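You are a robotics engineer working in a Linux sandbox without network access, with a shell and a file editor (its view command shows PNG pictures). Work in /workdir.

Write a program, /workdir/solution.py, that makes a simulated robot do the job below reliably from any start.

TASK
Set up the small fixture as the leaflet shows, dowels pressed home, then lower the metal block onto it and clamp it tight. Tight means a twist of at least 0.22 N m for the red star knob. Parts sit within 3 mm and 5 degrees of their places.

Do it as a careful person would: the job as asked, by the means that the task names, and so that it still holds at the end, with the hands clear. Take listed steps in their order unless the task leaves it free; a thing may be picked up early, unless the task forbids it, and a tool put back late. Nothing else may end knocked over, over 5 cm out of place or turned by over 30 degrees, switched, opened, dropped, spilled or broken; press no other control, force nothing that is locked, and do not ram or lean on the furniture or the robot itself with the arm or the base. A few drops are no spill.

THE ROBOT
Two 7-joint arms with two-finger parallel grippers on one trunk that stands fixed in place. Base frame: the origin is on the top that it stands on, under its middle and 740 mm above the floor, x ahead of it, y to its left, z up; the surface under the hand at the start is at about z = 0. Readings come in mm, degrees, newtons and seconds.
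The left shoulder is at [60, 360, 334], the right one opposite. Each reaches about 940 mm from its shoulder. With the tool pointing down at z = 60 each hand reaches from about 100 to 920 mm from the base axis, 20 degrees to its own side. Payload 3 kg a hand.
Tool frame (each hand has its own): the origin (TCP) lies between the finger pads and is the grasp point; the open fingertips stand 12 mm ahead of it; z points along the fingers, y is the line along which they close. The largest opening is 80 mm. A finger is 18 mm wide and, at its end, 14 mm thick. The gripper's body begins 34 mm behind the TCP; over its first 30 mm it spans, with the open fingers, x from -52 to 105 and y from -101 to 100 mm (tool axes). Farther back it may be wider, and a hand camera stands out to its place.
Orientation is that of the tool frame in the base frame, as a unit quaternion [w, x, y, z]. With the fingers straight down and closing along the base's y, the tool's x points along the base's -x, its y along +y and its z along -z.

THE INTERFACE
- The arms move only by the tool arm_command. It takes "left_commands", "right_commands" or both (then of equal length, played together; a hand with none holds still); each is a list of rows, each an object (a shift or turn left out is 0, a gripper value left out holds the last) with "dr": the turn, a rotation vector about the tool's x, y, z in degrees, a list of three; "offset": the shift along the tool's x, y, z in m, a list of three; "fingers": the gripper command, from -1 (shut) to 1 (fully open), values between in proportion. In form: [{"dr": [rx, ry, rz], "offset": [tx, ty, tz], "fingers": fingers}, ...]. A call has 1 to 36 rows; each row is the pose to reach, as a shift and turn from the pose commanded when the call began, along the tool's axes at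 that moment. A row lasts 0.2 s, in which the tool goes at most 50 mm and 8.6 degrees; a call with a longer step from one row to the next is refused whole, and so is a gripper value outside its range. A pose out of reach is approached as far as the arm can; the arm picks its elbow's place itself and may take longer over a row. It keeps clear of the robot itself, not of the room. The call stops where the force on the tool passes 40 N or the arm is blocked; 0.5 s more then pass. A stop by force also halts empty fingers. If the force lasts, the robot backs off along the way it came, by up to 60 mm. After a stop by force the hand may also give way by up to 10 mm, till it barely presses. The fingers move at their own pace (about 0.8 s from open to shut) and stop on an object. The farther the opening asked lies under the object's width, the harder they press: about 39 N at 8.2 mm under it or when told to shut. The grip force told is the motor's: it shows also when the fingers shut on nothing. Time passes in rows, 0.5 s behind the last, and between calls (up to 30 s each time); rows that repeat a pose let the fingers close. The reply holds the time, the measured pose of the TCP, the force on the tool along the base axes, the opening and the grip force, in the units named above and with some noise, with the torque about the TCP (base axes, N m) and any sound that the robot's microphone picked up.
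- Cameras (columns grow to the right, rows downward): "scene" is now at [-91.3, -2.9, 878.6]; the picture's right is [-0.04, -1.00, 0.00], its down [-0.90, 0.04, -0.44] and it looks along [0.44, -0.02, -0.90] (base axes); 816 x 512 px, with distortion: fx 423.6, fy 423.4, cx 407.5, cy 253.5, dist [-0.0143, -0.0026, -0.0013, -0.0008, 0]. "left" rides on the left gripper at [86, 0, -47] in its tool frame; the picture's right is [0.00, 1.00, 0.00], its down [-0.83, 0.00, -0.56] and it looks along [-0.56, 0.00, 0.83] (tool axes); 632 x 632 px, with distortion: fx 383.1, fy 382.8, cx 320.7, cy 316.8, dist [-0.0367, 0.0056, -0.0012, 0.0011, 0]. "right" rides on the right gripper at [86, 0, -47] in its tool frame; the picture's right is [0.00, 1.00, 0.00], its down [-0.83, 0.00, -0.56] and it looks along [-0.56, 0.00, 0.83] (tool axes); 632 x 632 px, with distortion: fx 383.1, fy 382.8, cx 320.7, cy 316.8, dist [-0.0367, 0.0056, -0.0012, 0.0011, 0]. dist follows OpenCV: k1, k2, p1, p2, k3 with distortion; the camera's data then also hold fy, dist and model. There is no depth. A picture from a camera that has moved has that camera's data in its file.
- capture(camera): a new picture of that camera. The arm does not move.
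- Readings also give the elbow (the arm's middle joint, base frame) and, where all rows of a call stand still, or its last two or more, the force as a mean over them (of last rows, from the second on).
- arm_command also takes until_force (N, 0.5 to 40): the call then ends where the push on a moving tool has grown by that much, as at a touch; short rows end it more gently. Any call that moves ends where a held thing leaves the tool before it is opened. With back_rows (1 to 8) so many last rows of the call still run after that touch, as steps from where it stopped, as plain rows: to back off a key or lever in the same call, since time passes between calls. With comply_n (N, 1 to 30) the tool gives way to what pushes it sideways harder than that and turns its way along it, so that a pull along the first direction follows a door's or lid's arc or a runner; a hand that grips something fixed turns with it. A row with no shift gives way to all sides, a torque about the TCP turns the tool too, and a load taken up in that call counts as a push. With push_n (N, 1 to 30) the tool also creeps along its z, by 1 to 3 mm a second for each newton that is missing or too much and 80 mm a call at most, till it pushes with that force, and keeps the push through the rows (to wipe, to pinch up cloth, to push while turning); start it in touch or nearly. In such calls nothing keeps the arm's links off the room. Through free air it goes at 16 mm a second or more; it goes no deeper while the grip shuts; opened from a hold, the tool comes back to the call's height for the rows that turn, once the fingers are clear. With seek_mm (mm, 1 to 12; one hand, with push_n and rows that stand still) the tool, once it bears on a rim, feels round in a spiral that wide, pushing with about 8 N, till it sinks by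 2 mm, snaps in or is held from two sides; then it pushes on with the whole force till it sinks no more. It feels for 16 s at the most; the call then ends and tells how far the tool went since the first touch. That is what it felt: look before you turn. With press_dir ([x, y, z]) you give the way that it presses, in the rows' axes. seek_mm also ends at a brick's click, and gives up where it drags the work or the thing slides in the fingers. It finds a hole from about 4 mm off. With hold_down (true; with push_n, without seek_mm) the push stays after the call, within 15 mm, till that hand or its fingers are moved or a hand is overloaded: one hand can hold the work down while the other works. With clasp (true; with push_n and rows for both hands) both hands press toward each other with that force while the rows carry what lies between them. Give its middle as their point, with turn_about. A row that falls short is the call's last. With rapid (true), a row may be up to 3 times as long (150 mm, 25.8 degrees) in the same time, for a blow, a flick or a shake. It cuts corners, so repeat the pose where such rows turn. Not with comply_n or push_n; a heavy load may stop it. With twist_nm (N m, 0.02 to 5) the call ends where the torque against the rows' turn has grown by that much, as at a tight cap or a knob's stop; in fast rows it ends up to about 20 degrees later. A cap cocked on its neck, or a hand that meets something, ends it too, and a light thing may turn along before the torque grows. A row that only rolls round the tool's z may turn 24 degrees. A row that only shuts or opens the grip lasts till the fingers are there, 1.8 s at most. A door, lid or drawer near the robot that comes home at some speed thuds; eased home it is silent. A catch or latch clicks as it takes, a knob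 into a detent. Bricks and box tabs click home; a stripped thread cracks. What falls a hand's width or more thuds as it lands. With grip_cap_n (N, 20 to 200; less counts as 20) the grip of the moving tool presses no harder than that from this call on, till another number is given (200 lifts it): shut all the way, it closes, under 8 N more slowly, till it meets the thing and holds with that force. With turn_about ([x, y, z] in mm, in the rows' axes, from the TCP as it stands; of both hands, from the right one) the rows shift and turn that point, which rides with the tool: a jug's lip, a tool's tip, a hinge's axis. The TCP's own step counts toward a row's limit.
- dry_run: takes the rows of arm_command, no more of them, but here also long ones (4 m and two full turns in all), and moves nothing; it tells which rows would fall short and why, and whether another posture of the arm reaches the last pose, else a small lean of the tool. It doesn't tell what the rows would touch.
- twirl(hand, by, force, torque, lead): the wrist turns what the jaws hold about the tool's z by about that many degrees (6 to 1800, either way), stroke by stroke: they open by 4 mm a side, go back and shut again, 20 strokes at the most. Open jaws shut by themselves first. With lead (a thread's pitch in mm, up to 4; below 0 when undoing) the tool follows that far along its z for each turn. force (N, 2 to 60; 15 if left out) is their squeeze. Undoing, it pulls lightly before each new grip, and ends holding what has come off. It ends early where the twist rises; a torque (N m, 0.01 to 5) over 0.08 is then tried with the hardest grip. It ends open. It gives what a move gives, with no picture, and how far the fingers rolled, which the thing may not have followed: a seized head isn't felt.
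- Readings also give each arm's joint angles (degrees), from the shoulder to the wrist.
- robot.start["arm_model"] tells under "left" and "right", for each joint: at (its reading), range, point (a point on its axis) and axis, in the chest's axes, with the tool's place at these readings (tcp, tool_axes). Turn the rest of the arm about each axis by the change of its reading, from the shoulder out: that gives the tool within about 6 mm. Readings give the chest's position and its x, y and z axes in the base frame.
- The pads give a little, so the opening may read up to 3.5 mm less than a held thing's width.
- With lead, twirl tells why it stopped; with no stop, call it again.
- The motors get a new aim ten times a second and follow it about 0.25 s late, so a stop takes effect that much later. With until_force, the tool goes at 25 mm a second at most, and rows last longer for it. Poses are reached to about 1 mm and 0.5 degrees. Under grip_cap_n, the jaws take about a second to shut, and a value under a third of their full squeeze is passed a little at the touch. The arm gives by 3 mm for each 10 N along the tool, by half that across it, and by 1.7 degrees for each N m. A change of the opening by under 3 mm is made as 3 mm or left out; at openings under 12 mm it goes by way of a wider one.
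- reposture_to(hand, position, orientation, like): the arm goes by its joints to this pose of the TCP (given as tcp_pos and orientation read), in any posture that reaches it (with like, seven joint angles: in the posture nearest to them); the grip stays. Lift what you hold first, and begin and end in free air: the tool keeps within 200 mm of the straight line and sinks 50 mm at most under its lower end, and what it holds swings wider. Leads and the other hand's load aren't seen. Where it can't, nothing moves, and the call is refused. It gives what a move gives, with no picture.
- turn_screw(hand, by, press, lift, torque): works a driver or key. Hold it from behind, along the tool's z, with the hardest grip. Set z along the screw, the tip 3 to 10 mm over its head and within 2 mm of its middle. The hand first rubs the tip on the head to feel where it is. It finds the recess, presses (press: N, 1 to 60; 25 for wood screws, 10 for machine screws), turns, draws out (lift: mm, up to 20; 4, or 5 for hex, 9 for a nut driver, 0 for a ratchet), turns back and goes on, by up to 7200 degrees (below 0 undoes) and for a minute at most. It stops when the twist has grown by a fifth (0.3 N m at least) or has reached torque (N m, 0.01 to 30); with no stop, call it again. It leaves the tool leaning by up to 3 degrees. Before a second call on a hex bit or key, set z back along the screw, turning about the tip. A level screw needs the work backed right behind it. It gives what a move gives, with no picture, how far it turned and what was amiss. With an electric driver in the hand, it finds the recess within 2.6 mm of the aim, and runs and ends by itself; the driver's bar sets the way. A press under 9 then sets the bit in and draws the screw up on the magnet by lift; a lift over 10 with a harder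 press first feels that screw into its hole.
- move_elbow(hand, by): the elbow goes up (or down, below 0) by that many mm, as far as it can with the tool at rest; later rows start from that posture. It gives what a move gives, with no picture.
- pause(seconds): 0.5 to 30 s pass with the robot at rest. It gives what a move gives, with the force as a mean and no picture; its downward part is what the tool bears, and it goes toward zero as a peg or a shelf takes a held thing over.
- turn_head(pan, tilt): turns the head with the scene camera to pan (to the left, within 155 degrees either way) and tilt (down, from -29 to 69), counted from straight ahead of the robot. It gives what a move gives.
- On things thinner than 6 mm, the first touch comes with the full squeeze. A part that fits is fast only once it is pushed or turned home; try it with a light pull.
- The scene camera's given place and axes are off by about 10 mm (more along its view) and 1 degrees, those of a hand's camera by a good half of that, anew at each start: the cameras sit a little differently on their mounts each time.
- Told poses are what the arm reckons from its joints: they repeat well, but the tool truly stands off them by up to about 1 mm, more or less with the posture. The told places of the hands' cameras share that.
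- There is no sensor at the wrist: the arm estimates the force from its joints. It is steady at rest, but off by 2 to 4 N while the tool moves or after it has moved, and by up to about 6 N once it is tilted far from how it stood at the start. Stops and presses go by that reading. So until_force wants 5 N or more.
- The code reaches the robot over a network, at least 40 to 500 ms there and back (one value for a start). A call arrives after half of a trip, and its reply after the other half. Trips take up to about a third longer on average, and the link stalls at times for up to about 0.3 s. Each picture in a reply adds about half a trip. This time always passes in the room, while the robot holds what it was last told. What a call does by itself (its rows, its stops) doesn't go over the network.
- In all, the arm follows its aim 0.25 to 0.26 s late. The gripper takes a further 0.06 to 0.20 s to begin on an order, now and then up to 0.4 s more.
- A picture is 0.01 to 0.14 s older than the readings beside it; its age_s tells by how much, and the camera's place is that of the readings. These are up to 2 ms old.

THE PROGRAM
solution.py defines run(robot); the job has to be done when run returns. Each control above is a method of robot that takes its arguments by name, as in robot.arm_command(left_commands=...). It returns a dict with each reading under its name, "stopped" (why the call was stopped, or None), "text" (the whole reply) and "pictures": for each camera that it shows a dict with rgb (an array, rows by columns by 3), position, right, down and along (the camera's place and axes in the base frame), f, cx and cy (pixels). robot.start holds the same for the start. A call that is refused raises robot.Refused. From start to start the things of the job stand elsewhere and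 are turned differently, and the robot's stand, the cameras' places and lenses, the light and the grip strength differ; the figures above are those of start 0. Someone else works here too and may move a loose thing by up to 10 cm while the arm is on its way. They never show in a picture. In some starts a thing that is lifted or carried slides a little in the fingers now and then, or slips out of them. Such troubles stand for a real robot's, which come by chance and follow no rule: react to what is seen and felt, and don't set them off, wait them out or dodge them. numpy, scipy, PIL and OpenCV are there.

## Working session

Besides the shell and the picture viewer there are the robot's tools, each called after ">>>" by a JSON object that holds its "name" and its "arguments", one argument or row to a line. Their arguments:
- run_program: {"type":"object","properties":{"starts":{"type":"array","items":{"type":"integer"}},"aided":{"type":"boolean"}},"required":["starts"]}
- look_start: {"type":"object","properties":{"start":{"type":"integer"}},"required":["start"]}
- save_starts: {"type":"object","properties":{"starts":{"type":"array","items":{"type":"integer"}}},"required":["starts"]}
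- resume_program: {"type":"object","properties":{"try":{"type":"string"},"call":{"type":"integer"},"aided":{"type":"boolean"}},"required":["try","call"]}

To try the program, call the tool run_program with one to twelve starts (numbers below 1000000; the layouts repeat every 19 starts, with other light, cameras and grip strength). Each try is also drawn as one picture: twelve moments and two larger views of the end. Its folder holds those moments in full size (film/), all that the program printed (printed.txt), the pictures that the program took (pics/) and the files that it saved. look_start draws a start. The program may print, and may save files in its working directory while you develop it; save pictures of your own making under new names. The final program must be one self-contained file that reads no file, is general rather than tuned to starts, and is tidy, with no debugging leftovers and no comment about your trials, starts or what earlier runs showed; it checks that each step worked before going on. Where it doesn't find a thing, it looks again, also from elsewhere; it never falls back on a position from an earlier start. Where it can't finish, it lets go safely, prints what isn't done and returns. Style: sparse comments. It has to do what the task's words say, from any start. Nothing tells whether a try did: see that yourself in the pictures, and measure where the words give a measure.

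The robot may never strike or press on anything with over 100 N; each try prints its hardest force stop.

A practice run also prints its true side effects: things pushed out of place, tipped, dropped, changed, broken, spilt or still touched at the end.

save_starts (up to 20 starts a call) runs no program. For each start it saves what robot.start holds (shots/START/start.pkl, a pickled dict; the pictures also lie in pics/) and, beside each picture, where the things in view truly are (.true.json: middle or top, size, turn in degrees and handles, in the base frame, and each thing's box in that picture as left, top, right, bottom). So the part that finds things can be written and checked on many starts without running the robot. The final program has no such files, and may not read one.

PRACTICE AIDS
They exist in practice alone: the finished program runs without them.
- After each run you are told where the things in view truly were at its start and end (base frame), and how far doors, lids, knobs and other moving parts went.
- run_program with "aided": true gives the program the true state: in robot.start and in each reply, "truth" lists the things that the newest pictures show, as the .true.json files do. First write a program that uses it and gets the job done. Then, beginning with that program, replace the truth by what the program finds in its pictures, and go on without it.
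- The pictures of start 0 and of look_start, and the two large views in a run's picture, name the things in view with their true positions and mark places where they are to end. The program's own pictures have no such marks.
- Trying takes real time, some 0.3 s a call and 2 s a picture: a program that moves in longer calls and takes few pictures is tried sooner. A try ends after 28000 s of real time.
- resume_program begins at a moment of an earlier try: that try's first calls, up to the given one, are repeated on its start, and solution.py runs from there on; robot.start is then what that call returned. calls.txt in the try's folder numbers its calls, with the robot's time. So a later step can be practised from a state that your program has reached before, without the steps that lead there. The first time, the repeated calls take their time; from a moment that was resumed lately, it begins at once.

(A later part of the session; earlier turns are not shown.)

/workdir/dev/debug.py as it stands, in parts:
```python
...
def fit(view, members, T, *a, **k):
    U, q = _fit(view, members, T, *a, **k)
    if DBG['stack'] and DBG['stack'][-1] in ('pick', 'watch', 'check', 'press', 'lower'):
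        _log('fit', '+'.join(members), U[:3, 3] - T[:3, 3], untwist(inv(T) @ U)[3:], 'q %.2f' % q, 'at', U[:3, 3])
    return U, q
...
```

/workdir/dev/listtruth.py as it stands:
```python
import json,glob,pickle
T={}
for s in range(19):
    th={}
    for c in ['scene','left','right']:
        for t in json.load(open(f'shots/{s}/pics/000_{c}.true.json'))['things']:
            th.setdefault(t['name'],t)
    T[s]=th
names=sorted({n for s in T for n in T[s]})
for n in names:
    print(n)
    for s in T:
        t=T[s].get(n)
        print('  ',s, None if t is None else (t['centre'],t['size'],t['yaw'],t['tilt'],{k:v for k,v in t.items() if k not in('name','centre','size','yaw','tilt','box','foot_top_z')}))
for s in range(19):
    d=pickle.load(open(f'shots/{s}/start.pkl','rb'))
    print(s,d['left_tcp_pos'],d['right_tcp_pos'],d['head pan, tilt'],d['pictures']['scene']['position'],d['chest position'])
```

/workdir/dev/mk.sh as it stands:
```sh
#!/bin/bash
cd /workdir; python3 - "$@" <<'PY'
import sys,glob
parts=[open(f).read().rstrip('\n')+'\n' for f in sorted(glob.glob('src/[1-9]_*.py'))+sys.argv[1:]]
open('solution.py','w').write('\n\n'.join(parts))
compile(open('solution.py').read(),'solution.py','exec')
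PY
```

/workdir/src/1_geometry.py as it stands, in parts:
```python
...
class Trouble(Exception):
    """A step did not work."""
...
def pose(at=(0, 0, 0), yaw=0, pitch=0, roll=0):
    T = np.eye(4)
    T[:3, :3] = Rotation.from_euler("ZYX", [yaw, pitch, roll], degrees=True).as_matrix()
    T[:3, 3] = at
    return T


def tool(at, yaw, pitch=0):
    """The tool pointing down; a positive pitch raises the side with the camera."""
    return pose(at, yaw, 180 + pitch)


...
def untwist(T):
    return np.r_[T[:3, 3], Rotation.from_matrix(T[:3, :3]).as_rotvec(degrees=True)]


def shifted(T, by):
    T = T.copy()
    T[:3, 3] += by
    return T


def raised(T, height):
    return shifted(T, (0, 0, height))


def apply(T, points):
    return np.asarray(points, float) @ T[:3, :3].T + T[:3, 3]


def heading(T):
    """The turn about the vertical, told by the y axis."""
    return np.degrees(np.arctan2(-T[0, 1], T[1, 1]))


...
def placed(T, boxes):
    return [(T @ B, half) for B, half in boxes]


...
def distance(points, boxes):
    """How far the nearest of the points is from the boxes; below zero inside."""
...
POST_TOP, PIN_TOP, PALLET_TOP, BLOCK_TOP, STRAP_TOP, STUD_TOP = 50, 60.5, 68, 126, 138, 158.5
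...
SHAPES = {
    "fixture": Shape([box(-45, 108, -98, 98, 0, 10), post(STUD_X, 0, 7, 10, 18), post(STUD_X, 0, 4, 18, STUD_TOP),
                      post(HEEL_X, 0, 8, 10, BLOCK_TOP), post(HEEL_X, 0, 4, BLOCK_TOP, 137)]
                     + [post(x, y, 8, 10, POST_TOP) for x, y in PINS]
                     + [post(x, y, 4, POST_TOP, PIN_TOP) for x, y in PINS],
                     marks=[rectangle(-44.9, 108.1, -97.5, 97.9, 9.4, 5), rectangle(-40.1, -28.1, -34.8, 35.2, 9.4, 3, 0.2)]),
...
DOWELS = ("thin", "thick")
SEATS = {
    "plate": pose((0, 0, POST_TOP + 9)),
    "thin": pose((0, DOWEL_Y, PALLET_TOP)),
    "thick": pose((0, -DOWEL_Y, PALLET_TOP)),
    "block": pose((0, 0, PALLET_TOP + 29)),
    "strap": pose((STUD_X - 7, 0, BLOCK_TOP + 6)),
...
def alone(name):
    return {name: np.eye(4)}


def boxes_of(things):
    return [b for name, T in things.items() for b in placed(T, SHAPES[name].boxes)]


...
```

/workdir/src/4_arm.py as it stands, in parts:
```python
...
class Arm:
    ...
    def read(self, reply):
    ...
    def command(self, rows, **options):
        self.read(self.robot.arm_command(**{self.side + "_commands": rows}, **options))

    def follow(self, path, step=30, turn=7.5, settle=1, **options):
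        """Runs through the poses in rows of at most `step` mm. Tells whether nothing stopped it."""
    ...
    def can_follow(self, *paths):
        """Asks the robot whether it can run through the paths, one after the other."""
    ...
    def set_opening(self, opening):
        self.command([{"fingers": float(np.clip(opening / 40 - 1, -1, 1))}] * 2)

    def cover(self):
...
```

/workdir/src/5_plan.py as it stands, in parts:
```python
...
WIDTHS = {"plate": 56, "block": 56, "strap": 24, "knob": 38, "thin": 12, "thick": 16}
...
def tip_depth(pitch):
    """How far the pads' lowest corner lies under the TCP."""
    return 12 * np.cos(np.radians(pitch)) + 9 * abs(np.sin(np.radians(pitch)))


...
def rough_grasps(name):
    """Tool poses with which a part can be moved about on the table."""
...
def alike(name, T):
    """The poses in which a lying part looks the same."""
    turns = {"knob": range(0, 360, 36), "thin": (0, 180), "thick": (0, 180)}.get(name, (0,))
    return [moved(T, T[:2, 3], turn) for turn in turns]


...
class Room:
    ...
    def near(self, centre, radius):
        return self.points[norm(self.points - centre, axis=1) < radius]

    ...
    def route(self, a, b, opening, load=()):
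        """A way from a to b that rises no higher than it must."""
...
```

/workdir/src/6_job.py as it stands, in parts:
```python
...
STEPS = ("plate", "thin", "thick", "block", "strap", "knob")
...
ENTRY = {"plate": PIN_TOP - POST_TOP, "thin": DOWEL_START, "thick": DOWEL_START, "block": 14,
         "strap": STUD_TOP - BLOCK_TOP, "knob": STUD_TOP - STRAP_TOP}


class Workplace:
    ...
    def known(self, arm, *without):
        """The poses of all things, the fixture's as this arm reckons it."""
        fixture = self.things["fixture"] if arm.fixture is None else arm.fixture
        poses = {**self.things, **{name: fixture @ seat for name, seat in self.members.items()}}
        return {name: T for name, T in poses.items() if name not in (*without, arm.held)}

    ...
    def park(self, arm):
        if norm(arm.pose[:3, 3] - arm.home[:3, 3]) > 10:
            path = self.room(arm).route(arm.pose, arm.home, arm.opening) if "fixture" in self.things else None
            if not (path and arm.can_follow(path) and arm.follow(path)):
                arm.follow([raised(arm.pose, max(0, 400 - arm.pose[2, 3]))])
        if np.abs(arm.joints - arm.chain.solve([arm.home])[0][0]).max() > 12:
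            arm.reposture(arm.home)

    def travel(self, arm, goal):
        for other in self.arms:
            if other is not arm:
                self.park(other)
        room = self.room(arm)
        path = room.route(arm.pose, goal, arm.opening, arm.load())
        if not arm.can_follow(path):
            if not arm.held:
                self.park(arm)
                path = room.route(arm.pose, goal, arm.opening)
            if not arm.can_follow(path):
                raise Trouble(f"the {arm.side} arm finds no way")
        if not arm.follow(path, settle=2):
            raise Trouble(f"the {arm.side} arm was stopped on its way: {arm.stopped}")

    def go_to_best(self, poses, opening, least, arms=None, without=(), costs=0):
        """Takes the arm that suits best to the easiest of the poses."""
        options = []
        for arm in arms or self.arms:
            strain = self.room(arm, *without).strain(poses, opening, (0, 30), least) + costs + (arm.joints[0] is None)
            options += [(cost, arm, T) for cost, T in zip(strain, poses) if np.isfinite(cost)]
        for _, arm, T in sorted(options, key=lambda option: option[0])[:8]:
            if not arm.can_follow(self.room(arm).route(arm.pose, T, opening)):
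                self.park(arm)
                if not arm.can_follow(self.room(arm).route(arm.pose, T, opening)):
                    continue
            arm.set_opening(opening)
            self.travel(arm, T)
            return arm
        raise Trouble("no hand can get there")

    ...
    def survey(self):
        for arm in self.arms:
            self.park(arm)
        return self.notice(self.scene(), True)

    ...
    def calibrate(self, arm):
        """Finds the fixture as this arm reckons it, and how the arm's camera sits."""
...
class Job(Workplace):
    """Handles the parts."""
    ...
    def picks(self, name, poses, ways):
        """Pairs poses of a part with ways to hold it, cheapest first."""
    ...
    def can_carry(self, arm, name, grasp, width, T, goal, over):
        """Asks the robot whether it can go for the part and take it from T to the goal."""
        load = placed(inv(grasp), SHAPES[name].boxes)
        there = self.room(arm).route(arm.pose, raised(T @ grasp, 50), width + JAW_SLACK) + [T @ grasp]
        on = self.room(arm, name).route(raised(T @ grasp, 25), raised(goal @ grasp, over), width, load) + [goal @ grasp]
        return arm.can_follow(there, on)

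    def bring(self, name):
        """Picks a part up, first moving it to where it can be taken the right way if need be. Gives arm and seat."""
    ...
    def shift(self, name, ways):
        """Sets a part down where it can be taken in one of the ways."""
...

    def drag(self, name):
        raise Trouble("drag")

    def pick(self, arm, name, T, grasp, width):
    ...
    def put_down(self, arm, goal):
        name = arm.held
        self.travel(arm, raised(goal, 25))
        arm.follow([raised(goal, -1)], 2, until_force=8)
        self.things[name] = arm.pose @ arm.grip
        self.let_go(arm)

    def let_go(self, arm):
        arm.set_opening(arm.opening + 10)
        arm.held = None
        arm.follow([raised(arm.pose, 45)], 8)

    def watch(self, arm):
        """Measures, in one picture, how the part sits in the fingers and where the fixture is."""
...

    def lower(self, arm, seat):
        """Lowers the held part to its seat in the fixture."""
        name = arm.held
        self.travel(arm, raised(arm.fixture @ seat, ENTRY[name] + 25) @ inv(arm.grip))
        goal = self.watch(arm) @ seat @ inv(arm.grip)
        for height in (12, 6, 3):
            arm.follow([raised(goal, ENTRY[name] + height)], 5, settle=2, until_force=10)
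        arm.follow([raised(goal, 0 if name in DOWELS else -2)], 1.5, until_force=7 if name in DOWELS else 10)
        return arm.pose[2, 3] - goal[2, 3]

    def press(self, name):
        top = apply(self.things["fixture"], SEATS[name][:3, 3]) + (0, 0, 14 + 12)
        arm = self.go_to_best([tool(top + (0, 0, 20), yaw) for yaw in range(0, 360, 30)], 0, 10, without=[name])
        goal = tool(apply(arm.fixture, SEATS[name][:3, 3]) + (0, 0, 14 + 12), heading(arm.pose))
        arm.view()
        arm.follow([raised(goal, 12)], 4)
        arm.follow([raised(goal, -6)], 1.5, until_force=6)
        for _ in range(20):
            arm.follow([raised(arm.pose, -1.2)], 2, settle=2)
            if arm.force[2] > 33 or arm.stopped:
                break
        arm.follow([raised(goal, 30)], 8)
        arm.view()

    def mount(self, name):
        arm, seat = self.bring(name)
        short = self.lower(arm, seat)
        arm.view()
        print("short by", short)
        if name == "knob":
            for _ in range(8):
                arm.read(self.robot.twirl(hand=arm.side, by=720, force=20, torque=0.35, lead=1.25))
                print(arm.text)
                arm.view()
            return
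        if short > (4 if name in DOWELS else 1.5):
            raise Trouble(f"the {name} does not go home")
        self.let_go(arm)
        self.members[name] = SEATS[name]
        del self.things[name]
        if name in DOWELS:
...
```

```bash
cd /workdir && cat runs/011_start8/printed.txt | cut -c1-260 | tail -150; ls runs/011_start8; python3 dev/listtruth.py | head -80
```

```text
    = <[326.5 -49.7   0.1] y0.4>
    grip [12.3 -1.8 16. ] [ 50.4  -0.2 -86.4]
   #83 t137 arm_co r [324.3 -31.3  89.2] f [ 0.8  0.4 -2.7] o 55.9 {'until_force': 10} 
   #84 t138 arm_co r [324.5 -30.8  83.1] f [ 1.2 -0.9 -3.4] o 55.9 {'until_force': 10} 
   #85 t139 arm_co r [324.7 -31.1  80. ] f [ 0.6  0.4 -2.3] o 55.9 {'until_force': 10} 
   #86 t142 arm_co r [325.  -30.7  66.3] f [ 1.  -0.5  0.6] o 55.9 {'until_force': 10} 
   = -0.4536667534662797
  pic 017 right #87 ([325.0, -50.0, 59.0], -90.0, 0)
short by -0.4536667534662797
  > let_go right
   #88 t144 arm_co r [325.1 -31.   66.4] f [ 1.7 -0.5  0.2] o 66.0  
   #89 t147 arm_co r [324.1 -31.  109.9] f [ 1.1 -1.   0.1] o 66.0  
 > mount thin
  > bring thin
   > inspect thin
    > survey
     #91 t156 arm_co r [ 433.8 -573.5  381. ] f [ 2.  -0.2 -2.4] o 66.0  
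     #92 t157 arm_co r [ 428.9 -617.8  399.3] f [ 1.9  0.  -0.8] o 66.0  
     pic 018 scene #93 ([389.0, 305.0, 6.0], -118.0, 90)
     = []
    #95 t160 arm_co r [ 428.9 -617.7  399.2] f [ 1.6  0.  -0.8] o 79.9  
    #97 t168 arm_co r [436.4  88.8 191. ] f [1.4 0.8 0. ] o 79.9  
    #98 t171 arm_co r [437.2 285.8 133.4] f [0.8 0.1 0.2] o 79.9  
    pic 019 right #99 ([389.0, 305.0, 6.0], -118.0, 90)
    <[389.3 304.8   6. ] y61.6>
   dry_run: left hand would fall short: row 21, 22, 23, 24, 25, 26, 27, 28, 29, 30, 31, 32, 33, 34, 35 (row 21: the arm would meet the other arm; short by 16.0 mm and 9.0 degrees; no clear posture reaches the las
   > pick right thin <[389.3 304.8   6. ] y-118.4>
    #102 t174 arm_co r [437.2 285.8 133.4] f [ 0.6 -0.2  0.1] o 28.3  
    #104 t178 arm_co r [385.1 298.6  66. ] f [ 1.4 -1.4  0.2] o 28.3  
    pic 020 right #105 ([389.0, 305.0, 6.0], -118.0, 90)
    fit thin [ 1.3 -0.3  0.1] [-1.3  0.   0. ] q 0.60 at [390.6 304.5   6. ]
    #106 t181 arm_co r [387.2 297.1  37.9] f [ 0.6 -0.1 -0.6] o 28.3 {'until_force': 10} 
    #107 t183 arm_co r [387.8 297.6  21.6] f [ 1.3 -0.3 -0.8] o 28.3 {'until_force': 10} 
    #108 t184 arm_co r [387.  297.9  15.4] f [ 1.  -1.5 -0.8] o 28.3 {'until_force': 10} 
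    pic 021 right #109 ([389.0, 305.0, 6.0], -118.0, 90)
    fit thin [-0.6 -0.1  0.3] [0.3 0.  0. ] q 0.71 at [390.  304.5   6.3]
    #110 t186 arm_co r [387.1 298.   15.7] f [ 1.1 -1.2 -0.6] o 10.6  
    #111 t187 arm_co r [387.2 297.7  40.5] f [ 2.3 -0.2 -0.6] o 10.6  
    grip [-3.2  0.  11.7] [ 92.7  -0.  -37.6]
   = (right, <[ 0.  33.  74.5] y-90.0>)
  > lower right <[ 0.  33.  74.5] y-90.0>
   #113 t194 arm_co r [326.   -7.4 114.9] f [-0.1  0.   0.6] o 10.6  
   > watch right
    pic 022 right #114 ([326.0, -17.0, 107.0], 87.0, 180)
    fit thin [ 1.1  0.4 -0.5] [ 0.  -0.5  0.2] q 0.40 at [327.1 -16.6 107. ]
    fit fixture+plate [ 0.2  0.  -0.5] [-0.1  0.1 -0.2] q 0.96 at [326.5 -49.9  -0.4]
    = <[326.5 -49.9  -0.4] y0.2>
    grip [-3.8 -1.1 11.5] [ 92.3   0.  -38.5]
   #115 t196 arm_co r [325.6  -7.6 101.5] f [-0.2 -0.3  0.8] o 10.6 {'until_force': 10} 
   #116 t198 arm_co r [324.9  -7.7  95.4] f [ 0.7 -0.2  2.1] o 10.6 {'until_force': 10} 
   #117 t199 arm_co r [326.   -7.7  92.6] f [-0.7 -1.6  2.3] o 10.6 {'until_force': 10} 
   #118 t202 arm_co r [325.2  -7.4  84.4] f [-2.6 -1.1  6.4] o 10.6 {'until_force': 7} 
   = 2.4439285223782576
  pic 023 right #119 ([325.0, -17.0, 77.0], 86.0, 180)
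short by 2.4439285223782576
  > let_go right
   #120 t204 arm_co r [325.2  -7.4  84.4] f [-1.5 -0.2 -0.1] o 20.6  
   #121 t206 arm_co r [325.3  -7.3 126.9] f [0.3 0.4 1.8] o 20.6  
  > press thin
   #123 t208 arm_co r [325.2  -7.3 126.7] f [0.1 0.5 1.7] o 0.0  
   #125 t214 arm_co r [326.4 -17.  114.2] f [ 1.4  0.  -0.1] o 0.0  
   pic 024 right #126 ([325.0, -17.0, 77.0], 86.0, 180)
   #127 t215 arm_co r [326.2 -16.9 106.5] f [ 0.5 -0.7  1.4] o 0.0  
   #128 t217 arm_co r [326.7 -16.7 103. ] f [ 0.8 -0.6  0.2] o 0.0 {'until_force': 6} stopped in row 4 (right hand): TOUCH
   #129 t218 arm_co r [325.7 -16.5 103. ] f [ 1.  -0.9  3.4] o 0.0  
   #130 t219 arm_co r [326.1 -16.2 102.8] f [ 0.9 -0.8  6.5] o 0.0  
   #131 t221 arm_co r [326.2 -16.1 101.5] f [ 1.3 -0.8  6.1] o 0.0  
   #132 t222 arm_co r [326.3 -16.3 100.8] f [ 0.7 -1.3  7.7] o 0.0  
   #133 t223 arm_co r [326.  -16.  100.3] f [ 1.9 -3.8 11. ] o 0.0  
   #134 t224 arm_co r [326.3 -16.3  99.9] f [-0.1 -3.3 13.2] o 0.0  
   #135 t226 arm_co r [326.4 -16.1  99.1] f [-1.  -3.8 16.1] o 0.0  
   #136 t227 arm_co r [326.  -16.   98.6] f [ 0.2 -5.  19.7] o 0.0  
   #137 t228 arm_co r [326.3 -16.3  98.6] f [-0.8 -3.  21. ] o 0.0  
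   #138 t230 arm_co r [326.3 -16.3  98.1] f [-2.3 -3.6 24.4] o 0.0  
   #139 t231 arm_co r [326.  -16.2  95.5] f [ 0.2 -3.8 17.4] o 0.0  heard: snap
   #140 t232 arm_co r [326.2 -16.4  94.2] f [-1.9 -5.7 21.6] o 0.0  
   #141 t234 arm_co r [326.2 -16.5  94.2] f [-2.7 -6.8 25.7] o 0.0  
   #142 t235 arm_co r [326.2 -16.5  94.2] f [-3.3 -7.7 29.4] o 0.0  
   #143 t236 arm_co r [326.2 -16.5  94.1] f [-3.8 -8.6 33.2] o 0.0  
   #144 t238 arm_co r [325.7 -17.6 115.1] f [ 1.7 -0.4 -0.7] o 0.0  
   pic 025 right #145 ([325.0, -17.0, 68.0], 86.0, 179)
 > mount thick
  > bring thick
   > inspect thick
    > survey
     #147 t247 arm_co r [ 422.2 -592.3  387.3] f [ 2.5 -0.3 -1.2] o 0.0  
     #148 t249 arm_co r [ 428.5 -617.7  400.2] f [ 1.1  0.3 -1.5] o 0.0  
     #149 t253 repost r [ 428.7 -618.   399.8] f [ 1.1 -1.3 -1.1] o 0.0  
     pic 026 scene #150 ([349.0, 117.0, 8.0], 151.0, 90)
     = []
    #152 t256 arm_co r [ 428.7 -617.7  399.6] f [ 1.  -1.4 -1. ] o 79.9  
    #154 t264 arm_co r [397.6  62.2 172.1] f [ 1.3 -0.9  0.8] o 79.9  
    #155 t266 arm_co r [396.  118.8 133.9] f [ 1.3 -0.2 -0.7] o 79.9  
    pic 027 right #156 ([349.0, 117.0, 8.0], 151.0, 90)
    <[349.8 116.3   8. ] y153.1>
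   > pick right thick <[349.8 116.3   8. ] y153.1>
    #158 t269 arm_co r [396.  118.7 133.9] f [ 1.7 -0.4 -0.7] o 31.7  
    #160 t275 arm_co r [342.5 120.4  68.8] f [ 0.  -1.   0.5] o 31.7  
    #161 t277 arm_co r [340.9 120.9  66.5] f [-0.7 -2.   0. ] o 31.7  
    pic 028 right #162 ([349.0, 117.0, 8.0], 151.0, 90)
    fit thick [ 0.   0.9 -0. ] [0.3 0.  0. ] q 0.69 at [349.9 117.2   8. ]
    #163 t279 arm_co r [341.4 121.9  37.9] f [ 0.1 -0.8  0.2] o 31.7 {'until_force': 10} 
    #164 t281 arm_co r [341.2 121.2  22.1] f [-0.2 -0.6  0.8] o 31.7 {'until_force': 10} 
    #165 t282 arm_co r [341.  122.2  15.8] f [-0.6 -0.7  0.2] o 31.7 {'until_force': 10} 
    pic 029 right #166 ([349.0, 117.0, 8.0], 151.0, 90)
    fit thick [0.1 0.5 0.2] [ 0.4 -0.  -0. ] q 0.85 at [350.  117.7   8.2]
    #167 t284 arm_co r [341.1 122.1  15.9] f [-0.7 -0.7  0.6] o 14.6  
    #168 t286 arm_co r [341.6 121.9  41.3] f [ 0.1 -1.  -0.9] o 14.6  
    grip [ 1.5  0.  12.7] [-70.7   0.  -70.7]
   = (right, <[  0.  -33.   74.5] y105.0>)
  > lower right <[  0.  -33.   74.5] y105.0>
   #170 t290 arm_co r [336.9  38.4 280.8] f [ 1.1 -0.1 -0.3] o 0.0  heard: thud | stopped in row 18 (right hand): the held thing left the tool; the commanded pose is now the measured one
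trouble: the right arm was stopped on its way: stopped in row 18 (right hand): the held thing left the tool; the commanded pose is now the measured one
 > recover
  #171 t294 arm_co l [428.9 618.3 449.2] f [1.6 1.  0.4] o 79.9  
Traceback (most recent call last):
  File "solution.py", line 1135, in work
    self.mount(name)
    ~~~~~~~~~~^^^^^^
  File "solution.py", line 1196, in g
    r = f(self, *a, **k)
  File "solution.py", line 1105, in mount
    short = self.lower(arm, seat)
  File "solution.py", line 1196, in g
    r = f(self, *a, **k)
  File "solution.py", line 1082, in lower
    self.travel(arm, raised(arm.fixture @ seat, ENTRY[name] + 25) @ inv(arm.grip))
    ~~~~~~~~~~~^^^^^^^^^^^^^^^^^^^^^^^^^^^^^^^^^^^^^^^^^^^^^^^^^^^^^^^^^^^^^^^^^^^
  File "solution.py", line 814, in travel
    raise Trouble(f"the {arm.side} arm was stopped on its way: {arm.stopped}")
<run_path>.Trouble: the right arm was stopped on its way: stopped in row 18 (right hand): the held thing left the tool; the commanded pose is now the measured one

During handling of the above exception, another exception occurred:

Traceback (most recent call last):
  File "solution.py", line 1145, in run
    Job(robot).work()
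    ~~~~~~~~~~~~~~~^^
  File "solution.py", line 1139, in work
    self.recover()
    ~~~~~~~~~~~~^^
  File "solution.py", line 1196, in g
    r = f(self, *a, **k)
  File "solution.py", line 1125, in recover
    raise Trouble("held")
<run_path>.Trouble: held
001_s_survey.pkl
002_l_calibrate.pkl
003_l_calibrate.pkl
004_l_calibrate.pkl
005_l_calibrate.pkl
006_l_calibrate.pkl
007_l_calibrate.pkl
008_r_calibrate.pkl
009_r_calibrate.pkl
010_r_calibrate.pkl
011_r_calibrate.pkl
012_s_survey.pkl
013_r_inspect.pkl
014_r_pick.pkl
015_r_pick.pkl
016_r_watch.pkl
017_r_mount.pkl
018_s_survey.pkl
019_r_inspect.pkl
020_r_pick.pkl
021_r_pick.pkl
022_r_watch.pkl
023_r_mount.pkl
024_r_press.pkl
025_r_press.pkl
026_s_survey.pkl
027_r_inspect.pkl
028_r_pick.pkl
029_r_pick.pkl
calls.txt
film
film.png
pics
printed.txt
solution.py
state_plate_59.st
state_thick_145.st
state_thin_89.st
clamp strap
   0 ([477.0, 22.0, 6.0], [24.0, 98.0, 12.0], -171.0, 0, {})
   1 ([394.0, -452.0, 6.0], [24.0, 98.0, 12.0], 107.0, 0, {})
   2 ([179.0, -253.0, 6.0], [24.0, 98.0, 12.0], 63.0, 0, {})
   3 ([231.0, -277.0, 6.0], [24.0, 98.0, 12.0], 8.0, 0, {})
   4 ([397.0, -311.0, 6.0], [24.0, 98.0, 12.0], 20.0, 0, {})
   5 ([432.0, -319.0, 6.0], [24.0, 98.0, 12.0], -139.0, 0, {})
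   6 ([343.0, -392.0, 6.0], [24.0, 98.0, 12.0], -141.0, 0, {})
   7 ([409.0, -387.0, 6.0], [24.0, 98.0, 12.0], -65.0, 0, {})
   8 ([390.0, -306.0, 6.0], [24.0, 98.0, 12.0], -46.0, 0, {})
   9 ([445.0, -322.0, 6.0], [24.0, 98.0, 12.0], -162.0, 0, {})
   10 ([344.0, -240.0, 6.0], [24.0, 98.0, 12.0], -97.0, 0, {})
   11 ([352.0, -403.0, 6.0], [24.0, 98.0, 12.0], 81.0, 0, {})
   12 ([232.0, -290.0, 6.0], [24.0, 98.0, 12.0], -124.0, 0, {})
   13 ([289.0, -302.0, 6.0], [24.0, 98.0, 12.0], 9.0, 0, {})
   14 ([198.0, -56.0, 6.0], [24.0, 98.0, 12.0], 142.0, 0, {})
   15 ([263.0, -259.0, 6.0], [24.0, 98.0, 12.0], 111.0, 0, {})
   16 ([392.0, -323.0, 6.0], [24.0, 98.0, 12.0], 27.0, 0, {})
   17 ([275.0, -396.0, 6.0], [24.0, 98.0, 12.0], 41.0, 0, {})
   18 ([337.0, -166.0, 6.0], [24.0, 98.0, 12.0], -147.0, 0, {})
dowel holder
   0 ([415.0, 220.0, 8.0], [110.0, 44.0, 16.0], -90.0, 0, {})
   1 ([415.0, 170.0, 8.0], [110.0, 44.0, 16.0], -90.0, 0, {})
   2 ([415.0, 270.0, 8.0], [110.0, 44.0, 16.0], -90.0, 0, {})
   3 ([415.0, 70.0, 8.0], [110.0, 44.0, 16.0], -90.0, 0, {})
   4 ([365.0, 220.0, 8.0], [110.0, 44.0, 16.0], -90.0, 0, {})
   5 ([415.0, 120.0, 8.0], [110.0, 44.0, 16.0], -90.0, 0, {})
   6 ([365.0, 220.0, 8.0], [110.0, 44.0, 16.0], -90.0, 0, {})
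   7 ([415.0, 170.0, 8.0], [110.0, 44.0, 16.0], -90.0, 0, {})
   8 ([415.0, 170.0, 8.0], [110.0, 44.0, 16.0], -90.0, 0, {})
   9 ([415.0, 270.0, 8.0], [110.0, 44.0, 16.0], -90.0, 0, {})
   10 None
   11 ([415.0, 120.0, 8.0], [110.0, 44.0, 16.0], -90.0, 0, {})
   12 ([365.0, 120.0, 8.0], [110.0, 44.0, 16.0], -90.0, 0, {})
   13 ([315.0, 120.0, 8.0], [110.0, 44.0, 16.0], -90.0, 0, {})
   14 ([415.0, 170.0, 8.0], [110.0, 44.0, 16.0], -90.0, 0, {})
   15 ([415.0, 270.0, 8.0], [110.0, 44.0, 16.0], -90.0, 0, {})
   16 ([415.0, 270.0, 8.0], [110.0, 44.0, 16.0], -90.0, 0, {})
   17 ([415.0, 170.0, 8.0], [110.0, 44.0, 16.0], -90.0, 0, {})
   18 ([415.0, 270.0, 8.0], [110.0, 44.0, 16.0], -90.0, 0, {})
leaflet
   0 ([621.0, -71.0, 133.0], [420.0, 193.0, 265.0], -88.0, 0, {})
   1 ([587.0, -14.0, 133.0], [420.0, 193.0, 265.0], -93.0, 0, {})
   2 ([623.0, -6.0, 133.0], [420.0, 193.0, 265.0], -88.0, 0, {})
   3 ([587.0, -58.0, 133.0], [420.0, 193.0, 265.0], -81.0, 0, {})
   4 ([553.0, -61.0, 133.0], [420.0, 193.0, 265.0], -87.0, 0, {})
   5 ([626.0, -42.0, 133.0], [420.0, 193.0, 265.0], -88.0, 0, {})
   6 ([549.0, -34.0, 133.0], [420.0, 193.0, 265.0], -97.0, 0, {})
   7 ([584.0, -116.0, 133.0], [420.0, 193.0, 265.0], -95.0, 0, {})
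   8 ([631.0, -35.0, 133.0], [420.0, 193.0, 265.0], -90.0, 0, {})
   9 ([604.0, 91.0, 133.0], [420.0, 193.0, 265.0], -86.0, 0, {})
   10 ([515.0, 89.0, 133.0], [420.0, 193.0, 265.0], -90.0, 0, {})
   11 ([612.0, -82.0, 133.0], [420.0, 193.0, 265.0], -92.0, 0, {})
   12 ([567.0, -114.0, 133.0], [420.0, 193.0, 265.0], -90.0, 0, {})
   13 ([524.0, -100.0, 133.0], [420.0, 193.0, 265.0], -90.0, 0, {})
   14 ([581.0, -57.0, 133.0], [420.0, 193.0, 265.0], -92.0, 0, {})
   15 ([597.0, 53.0, 133.0], [420.0, 193.0, 265.0], -90.0, 0, {})
   16 ([630.0, 44.0, 133.0], [420.0, 193.0, 265.0], -90.0, 0, {})
   17 ([623.0, -94.0, 133.0], [420.0, 193.0, 265.0], -92.0, 0, {})
   18 ([580.0, 190.0, 133.0], [420.0, 193.0, 265.0], -98.0, 0, {})
metal block
   0 ([273.0, -206.0, 29.0], [104.0, 56.0, 58.0], -56.0, 0, {})
   1 ([256.0, -305.0, 29.0], [104.0, 56.0, 58.0], 151.0, 0, {})
   2 ([147.0, -57.0, 29.0], [104.0, 56.0, 58.0], 180.0, 0, {})
   3 ([339.0, -334.0, 29.0], [104.0, 56.0, 58.0], 104.0, 0, {})
   4 ([267.0, -259.0, 29.0], [104.0, 56.0, 58.0], -42.0, 0, {})
   5 ([168.0, -106.0, 29.0], [104.0, 56.0, 58.0], 160.0, 0, {})
   6 ([205.0, -197.0, 29.0], [104.0, 56.0, 58.0], -11.0, 0, {})
   7 ([198.0, -63.0, 29.0], [104.0, 56.0, 58.0], 104.0, 0, {})
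   8 ([237.0, -273.0, 29.0], [104.0, 56.0, 58.0], 59.0, 0, {})
   9 ([124.0, -136.0, 29.0], [104.0, 56.0, 58.0], 171.0, 0, {})
   10 ([83.0, -196.0, 29.0], [104.0, 56.0, 58.0], -130.0, 0, {})
   11 ([219.0, -314.0, 29.0], [104.0, 56.0, 58.0], -59.0, 0, {})
   12 ([397.0, -334.0, 29.0], [104.0, 56.0, 58.0], -43.0, 0, {})
   13 ([452.0, -390.0, 29.0], [104.0, 56.0, 58.0], -89.0, 0, {})
   14 ([382.0, -243.0, 29.0], [104.0, 56.0, 58.0], 126.0, 0, {})
   15 ([180.0, -50.0, 29.0], [104.0, 56.0, 58.0], 62.0, 0, {})
   16 ([237.0, -141.0, 29.0], [104.0, 56.0, 58.0], 10.0, 0, {})
   17 ([207.0, -205.0, 29.0], [104.0, 56.0, 58.0], 65.0, 0, {})
   18 ([301.0, -301.0, 29.0], [104.0, 56.0, 58.0], -138.0, 0, {})Exception ignored on flushing sys.stdout:
BrokenPipeError: [Errno 32] Broken pipe
```

View /workdir/start0/pics/000_scene.png

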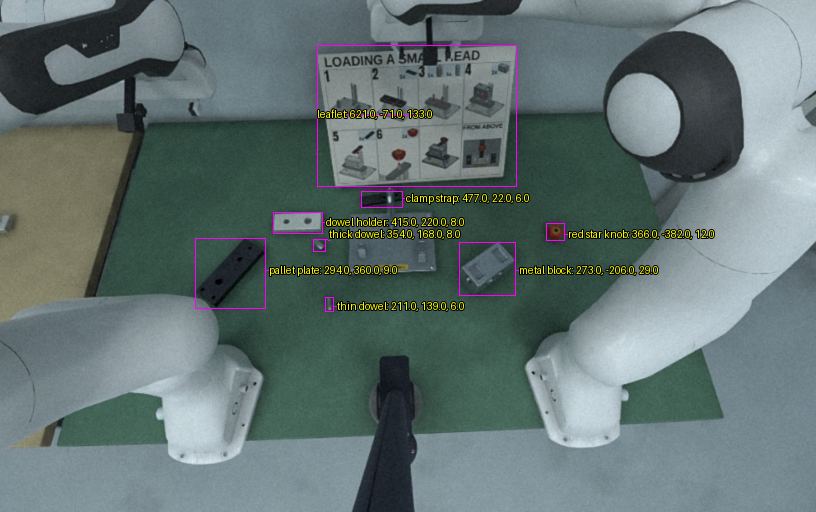

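```bash
cd /workdir && python3 - <<'EOF'
import re
p='src/6_job.py'
s=open(p).read()

s=s.replace('''    def travel(self, arm, goal):
        for other in self.arms:
            if other is not arm:
                self.park(other)
        room = self.room(arm)
''','''    def make_way(self, arm):
        for other in self.arms:
            if other is not arm:
                self.park(other)

    def travel(self, arm, goal):
        self.make_way(arm)
        room = self.room(arm)
''')
s=s.replace(''' + costs + (arm.joints[0] is None)''',''' + costs''')
s=s.replace('''        for _, arm, T in sorted(options, key=lambda option: option[0])[:8]:
            if not''','''        for _, arm, T in sorted(options, key=lambda option: option[0])[:8]:
            self.make_way(arm)
            if not''')
s=s.replace('''        load = placed(inv(grasp), SHAPES[name].boxes)
        there''','''        self.make_way(arm)
        load = placed(inv(grasp), SHAPES[name].boxes)
        there''')

s=s.replace('''    def drag(self, name):
        raise Trouble("drag")
''','''    def tows(self, name):
        """Straight tows that take a part through free space to where a hand can grip it: cost and shift."""
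        T, room, found = self.things[name], self.room(self.arms[0], name), []
        rough = [(cost, arm, grasp, width, None) for arm in self.arms for grasp, width, cost in rough_grasps(name)]
        for bearing in heading(T) + np.arange(0, 360, 30):
            way = pose(yaw=bearing)[:3, 0]
            for length in range(20, 260, 20):
                if distance(room.near(T[:3, 3] + way * length, 120), boxes_of({name: shifted(T, way * length)})) < 3:
                    break
                holds = self.picks(name, alike(name, shifted(T, way * length)), rough)
                if holds:
                    found.append((length / 100 + holds[0][0], way * (length + 15)))
                    break
        return sorted(found, key=lambda tow: tow[0])

    def drag(self, name):
        """Tows a part that no hand can grip into the open, under the shut fingertips."""
        T, half = self.things[name], SHAPES[name].half
        spots = [T[:3, 3] + T[:3, half.argmax()] * half.max() * k for k in (0, 0.3, -0.3, 0.6, -0.6)]
        for _, way in self.tows(name):
            poses = [tool((*spot[:2], 2 * T[2, 3] + tip_depth(pitch)), yaw, pitch) for spot in spots
                     for pitch in (0, 15) for yaw in heading(T) + np.arange(0, 360, 30)]
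            options = []
            for arm in self.arms:
                room = self.room(arm, name)
                strain = np.max([room.strain([shifted(P, way * t) for P in poses], 0) for t in np.linspace(0, 1, 6)], 0)
                options += [(cost - (P[:3, 3] - T[:3, 3]) @ way / norm(way) / 20, arm, P)
                            for cost, P in zip(strain, poses) if np.isfinite(cost)]
            for _, arm, P in sorted(options, key=lambda option: option[0])[:6]:
                self.make_way(arm)
                if arm.can_follow(self.room(arm).route(arm.pose, raised(P, 25), 0), [P, shifted(P, way)]):
                    arm.set_opening(0)
                    self.travel(arm, raised(P, 25))
                    arm.follow([raised(P, -4)], 2, until_force=6)
                    arm.follow([shifted(arm.pose, way)], 6, push_n=8, press_dir=(-P[2, :3]).tolist())
                    arm.follow([raised(arm.pose, 40)], 8)
                    self.things[name] = shifted(T, way)
                    return
        raise Trouble(f"the {name} lies where no hand can get at it")
''')

i=s.index('    def lower(self, arm, seat):')
s=s[:i]+'''    def lower(self, arm, seat):
        """Lowers the held part to its seat, feeling for the way in where it bears on a rim."""
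        name = arm.held
        self.travel(arm, raised(arm.fixture @ seat, ENTRY[name] + 25) @ inv(arm.grip))
        for attempt in range(4):
            goal = self.watch(arm) @ seat @ inv(arm.grip)
            if all(arm.follow([raised(goal, ENTRY[name] + height)], 5, settle=2, until_force=10) for height in (12, 6, 3)):
                for feel in (False, True, True):
                    if feel:
                        arm.command([{}] * 3, push_n=8, seek_mm=3, press_dir=(-arm.pose[2, :3]).tolist())
                    depth = arm.pose[2, 3] - goal[2, 3] + (0 if name in DOWELS else 2)
                    arm.follow([raised(arm.pose if feel else goal, -depth if feel else 0 if name in DOWELS else -2)], 1.5,
                               until_force=7 if name in DOWELS else 10)
                    print("short", arm.pose[2, 3] - goal[2, 3])
                    if arm.pose[2, 3] - goal[2, 3] < SHORT.get(name, 1.5):
                        return
                    if not attempt:
                        break
            arm.follow([raised(arm.pose, goal[2, 3] + ENTRY[name] + 25 - arm.pose[2, 3])], 5, settle=2)
        raise Trouble(f"the {name} does not go home")

    def check(self, arm, name, seat):
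        """Tells from the hand's picture whether a part is at the seat."""
        view = arm.view()
        members = {other: place for other, place in self.members.items() if other != name}
        boxes = boxes_of({**self.known(arm, name, *members), name: arm.fixture @ seat})
        fixture, _ = fit(view, members, arm.fixture, [2, 2, 1, 0.15, 0.15, 0.5], boxes)
        T, fits = fit(view, alone(name), fixture @ seat, [2, 2, 2, 1, 1, 1], boxes_of(self.known(arm, name)))
        off = untwist(inv(fixture @ seat) @ T)
        print("check", name, off, fits)
        return fits > 0.3 and norm(off[:3]) < 3 and norm(off[3:5]) < 4

    def press(self, name):
        """Presses a dowel home with the shut fingertips."""
        top = SEATS[name][:3, 3] + (0, 0, 14 + tip_depth(0))
        poses = [tool(apply(self.things["fixture"], top + (0, 0, 25)), yaw) for yaw in range(0, 360, 30)]
        arm = self.go_to_best(poses, 0, 10, without=[name])
        goal = tool(apply(arm.fixture, top), heading(arm.pose))
        arm.view()
        for force in (30, 36, 40):
            arm.follow([raised(goal, 13)], 4)
            arm.follow([raised(goal, -force / 3 - 1)], 1, until_force=force)
            home = arm.pose[2, 3] - goal[2, 3] < 1
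            if home:
                break
        found = arm.force[2] > 12 or arm.stopped
        arm.follow([raised(goal, 30)], 8)
        self.check(arm, name, SEATS[name])
        if not (home and found):
            raise Trouble(f"the {name} is not pressed home")

    def tighten(self, arm):
        for _ in range(8):
            arm.read(self.robot.twirl(hand=arm.side, by=720, force=20, torque=0.35, lead=1.25))
            print(arm.text)
            arm.view()
            if "twist" in arm.text:
                break
        self.let_go(arm)

    def mount(self, name):
        arm, seat = self.bring(name)
        self.lower(arm, seat)
        if name == "knob":
            self.tighten(arm)
        else:
            self.let_go(arm)
        self.check(arm, name, raised(seat, 2.5 * (name in DOWELS)))
        self.members[name] = SEATS[name]
        del self.things[name]
        if name in DOWELS:
            self.press(name)

    def recover(self):
        """Frees the hands after a step that went wrong."""
        for arm in self.arms:
            if arm.held and arm.opening < WIDTHS[arm.held] - 4:
                arm.held = None
            if arm.pose[2, 3] < 250:
                arm.follow([raised(arm.pose, 50)], 8)
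            if arm.held:
                self.put_down(arm, self.things[arm.held] @ inv(arm.grip))

    def work(self):
        self.survey()
        for arm in self.arms:
            self.calibrate(arm)
        for name in STEPS:
            for attempt in range(4):
                try:
                    if name not in self.members:
                        self.mount(name)
                    break
                except Trouble as trouble:
                    print("trouble:", trouble)
                    self.recover()
            else:
                return
        self.survey()


def run(robot):
    Job(robot).work()
'''
s=s.replace('''STUD_TOP - STRAP_TOP}
''','''STUD_TOP - STRAP_TOP}
SHORT = {"thin": 4, "thick": 4, "knob": 19.5}
''')
open(p,'w').write(s)

p='src/4_arm.py'
s=open(p).read()
s=s.replace('''        self.command([{"fingers": float(np.clip(opening / 40 - 1, -1, 1))}] * 2)
''','''        if abs(opening - self.opening) > 1:
            self.command([{"fingers": float(np.clip(opening / 40 - 1, -1, 1))}] * 2)
''')
open(p,'w').write(s)
EOF
sed -n 1,80p runs/011_start8/printed.txt | cut -c1-200 | grep -v "arm_co" | head -60; dev/mk.sh dev/debug.py
```

```text
 > survey
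  #2 t3 repost l [428.3 618.3 400.1] f [ 1.8  0.2 -1.4] o 79.9  
  #4 t7 repost r [ 428.3 -618.5  399.6] f [ 0.9 -0.4 -1. ] o 79.9  
  pic 001 scene #5
  = []
 > calibrate left
  pic 002 left #11
  pic 003 left #16
  pic 004 left #21
  pic 005 left #26
  pic 006 left #31
  pic 007 left #36
  [324.9 -49.6  -0.    0.    0.1   0.2] [ -3.4   0.2 -14.5  -0.4   0.4  -0.3]
 > calibrate right
  dry_run: left hand would fall short: row 24, 25 (row 24: joint 2, 7 at its end (1 is at the shoulder); short by 12.0 mm and 138.0 degrees; another posture of the arm reaches the last pose)
  #41 t64 repost l [429.5 617.5 399.9] f [ 1.  -0.1  1.3] o 79.9  
  pic 008 right #44
  pic 009 right #49
  pic 010 right #54
  pic 011 right #59
  [326.3 -49.9   0.1   0.1   0.    0.4] [ 1.6  6.6  8.   0.1 -0.1 -0.1]
 > mount plate
  > bring plate
   > inspect plate
    > survey
     pic 012 scene #62 ([254.0, 324.0, 9.0], -164.0, 0)
     = []
    pic 013 right #68 ([254.0, 324.0, 9.0], -164.0, 0)
    <[255.  323.2   9. ] y-73.8>
   > pick right plate <[255.  323.2   9. ] y-73.8>
    pic 014 right #73 ([254.0, 324.0, 9.0], -164.0, 0)
    fit plate [ 0.2 -0.1  0.1] [ 0.  0. -0.] q 0.94 at [255.2 323.    9.1]
    pic 015 right #77 ([254.0, 324.0, 9.0], -164.0, 0)
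    fit plate [-0.1 -0.2 -0.1] [0. 0. 0.] q 0.88 at [255.2 322.8   9.1]
    grip [11.5 -0.  15. ] [ 50.4   0.  -86.4]
   = (right, <[ 0.  0. 59.] y-0.0>)
  > lower right <[ 0.  0. 59.] y-0.0>
   > watch right
    pic 016 right #82 ([328.0, -51.0, 96.0], -90.0, 0)
    fit plate [ 1.9 -1.2 -0.5] [-0.   0.1  0.1] q 0.88 at [330.1 -50.7  96. ]
    fit fixture [0.2 0.3 0. ] [ 0.  0. -0.] q 1.00 at [326.5 -49.7   0.1]
    = <[326.5 -49.7   0.1] y0.4>
    grip [12.3 -1.8 16. ] [ 50.4  -0.2 -86.4]
```

>>> {"name": "run_program", "arguments": {
  "starts": [8],
  "aided": true
}}

```text
start 8: the program ran to its end; ended at 371 s after 233 calls; force stops 1, the hardest at 40 N; side effects: none; picture: runs/012_start8/film.png
truly, at the start (base frame, mm): pallet plate middle [254.0, 324.0, 9.0], turned -164.0 degrees; metal block middle [237.0, -273.0, 29.0], turned 59.0 degrees; clamp strap middle [390.0, -306.0, 6.0], turned -46.0 degrees; thin dowel middle [389.0, 305.0, 6.0], turned -118.0 degrees; thick dowel middle [349.0, 117.0, 8.0], turned 151.0 degrees; red star knob middle [496.0, -272.0, 12.0], turned 96.0 degrees; leaflet middle [631.0, -35.0, 133.0], turned -90.0 degrees; dowel holder middle [415.0, 170.0, 8.0], turned -90.0 degrees
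truly, at the end (base frame, mm): pallet plate middle [325.0, -50.0, 59.0], turned -90.0 degrees; metal block middle [237.0, -273.0, 29.0], turned 59.0 degrees; clamp strap middle [390.0, -306.0, 6.0], turned -46.0 degrees; thin dowel middle [325.0, -17.0, 68.0], turned 64.0 degrees; thick dowel middle [325.0, -83.0, 68.0], turned -62.0 degrees; red star knob middle [496.0, -272.0, 12.0], turned 96.0 degrees
recover
 > mount block
  > bring block
   > inspect block
    > survey
     pic 038 scene #221 ([237.0, -273.0, 29.0], 59.0, 0)
     = []
    dry_run: left hand would fall short: row 32, 33, 34 (row 32: the arm would meet the other arm; short by 10.0 mm and 123.0 degrees; another posture of the arm reaches the last pose)
    dry_run: left hand would fall short: row 32, 33, 34 (row 32: the arm would meet the other arm; short by 10.0 mm and 123.0 degrees; another posture of the arm reaches the last pose)
    dry_run: left hand would fall short: row 29, 30, 31, 32, 33, 34, 35 (row 29: the arm would meet the robot's body; short by 7.0 mm and 89.0 degrees; another posture of the arm reaches the last pose)
    dry_run: left hand would fall short: row 29, 30, 31, 32, 33, 34, 35 (row 29: the arm would meet the robot's body; short by 7.0 mm and 89.0 degrees; another posture of the arm reaches the last pose)
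    dry_run: left hand would fall short: row 32, 33, 34 (row 32: the arm would meet the other arm; short by 9.0 mm and 114.0 degrees; another posture of the arm reaches the last pose)
    dry_run: left hand would fall short: row 32, 33, 34 (row 32: the arm would meet the other arm; short by 9.0 mm and 114.0 degrees; another posture of the arm reaches the last pose)
    dry_run: left hand would fall short: row 29, 30, 31, 32, 33, 34 (row 29: the arm would meet the robot's body; short by 7.0 mm and 88.0 degrees; another posture of the arm reaches the last pose)
    dry_run: left hand would fall short: row 29, 30, 31, 32, 33, 34 (row 29: the arm would meet the robot's body; short by 7.0 mm and 88.0 degrees; another posture of the arm reaches the last pose)
    dry_run: left hand would fall short: row 27, 28, 29, 30, 31, 32, 33, 34, 35, 36 (row 27: the arm would meet the robot's body; short by 7.0 mm and 84.0 degrees; another posture of the arm reaches the last pose)
    dry_run: left hand would fall short: row 27, 28, 29, 30, 31, 32, 33, 34, 35, 36 (row 27: the arm would meet the robot's body; short by 7.0 mm and 84.0 degrees; another posture of the arm reaches the last pose)
    dry_run: left hand would fall short: row 31 (row 31: the arm would meet the other arm; short by 22.0 mm and 255.0 degrees; another posture of the arm reaches the last pose)
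    dry_run: left hand would fall short: row 31 (row 31: the arm would meet the other arm; short by 22.0 mm and 255.0 degrees; another posture of the arm reaches the last pose)
trouble: no hand can get there
 > recover
```

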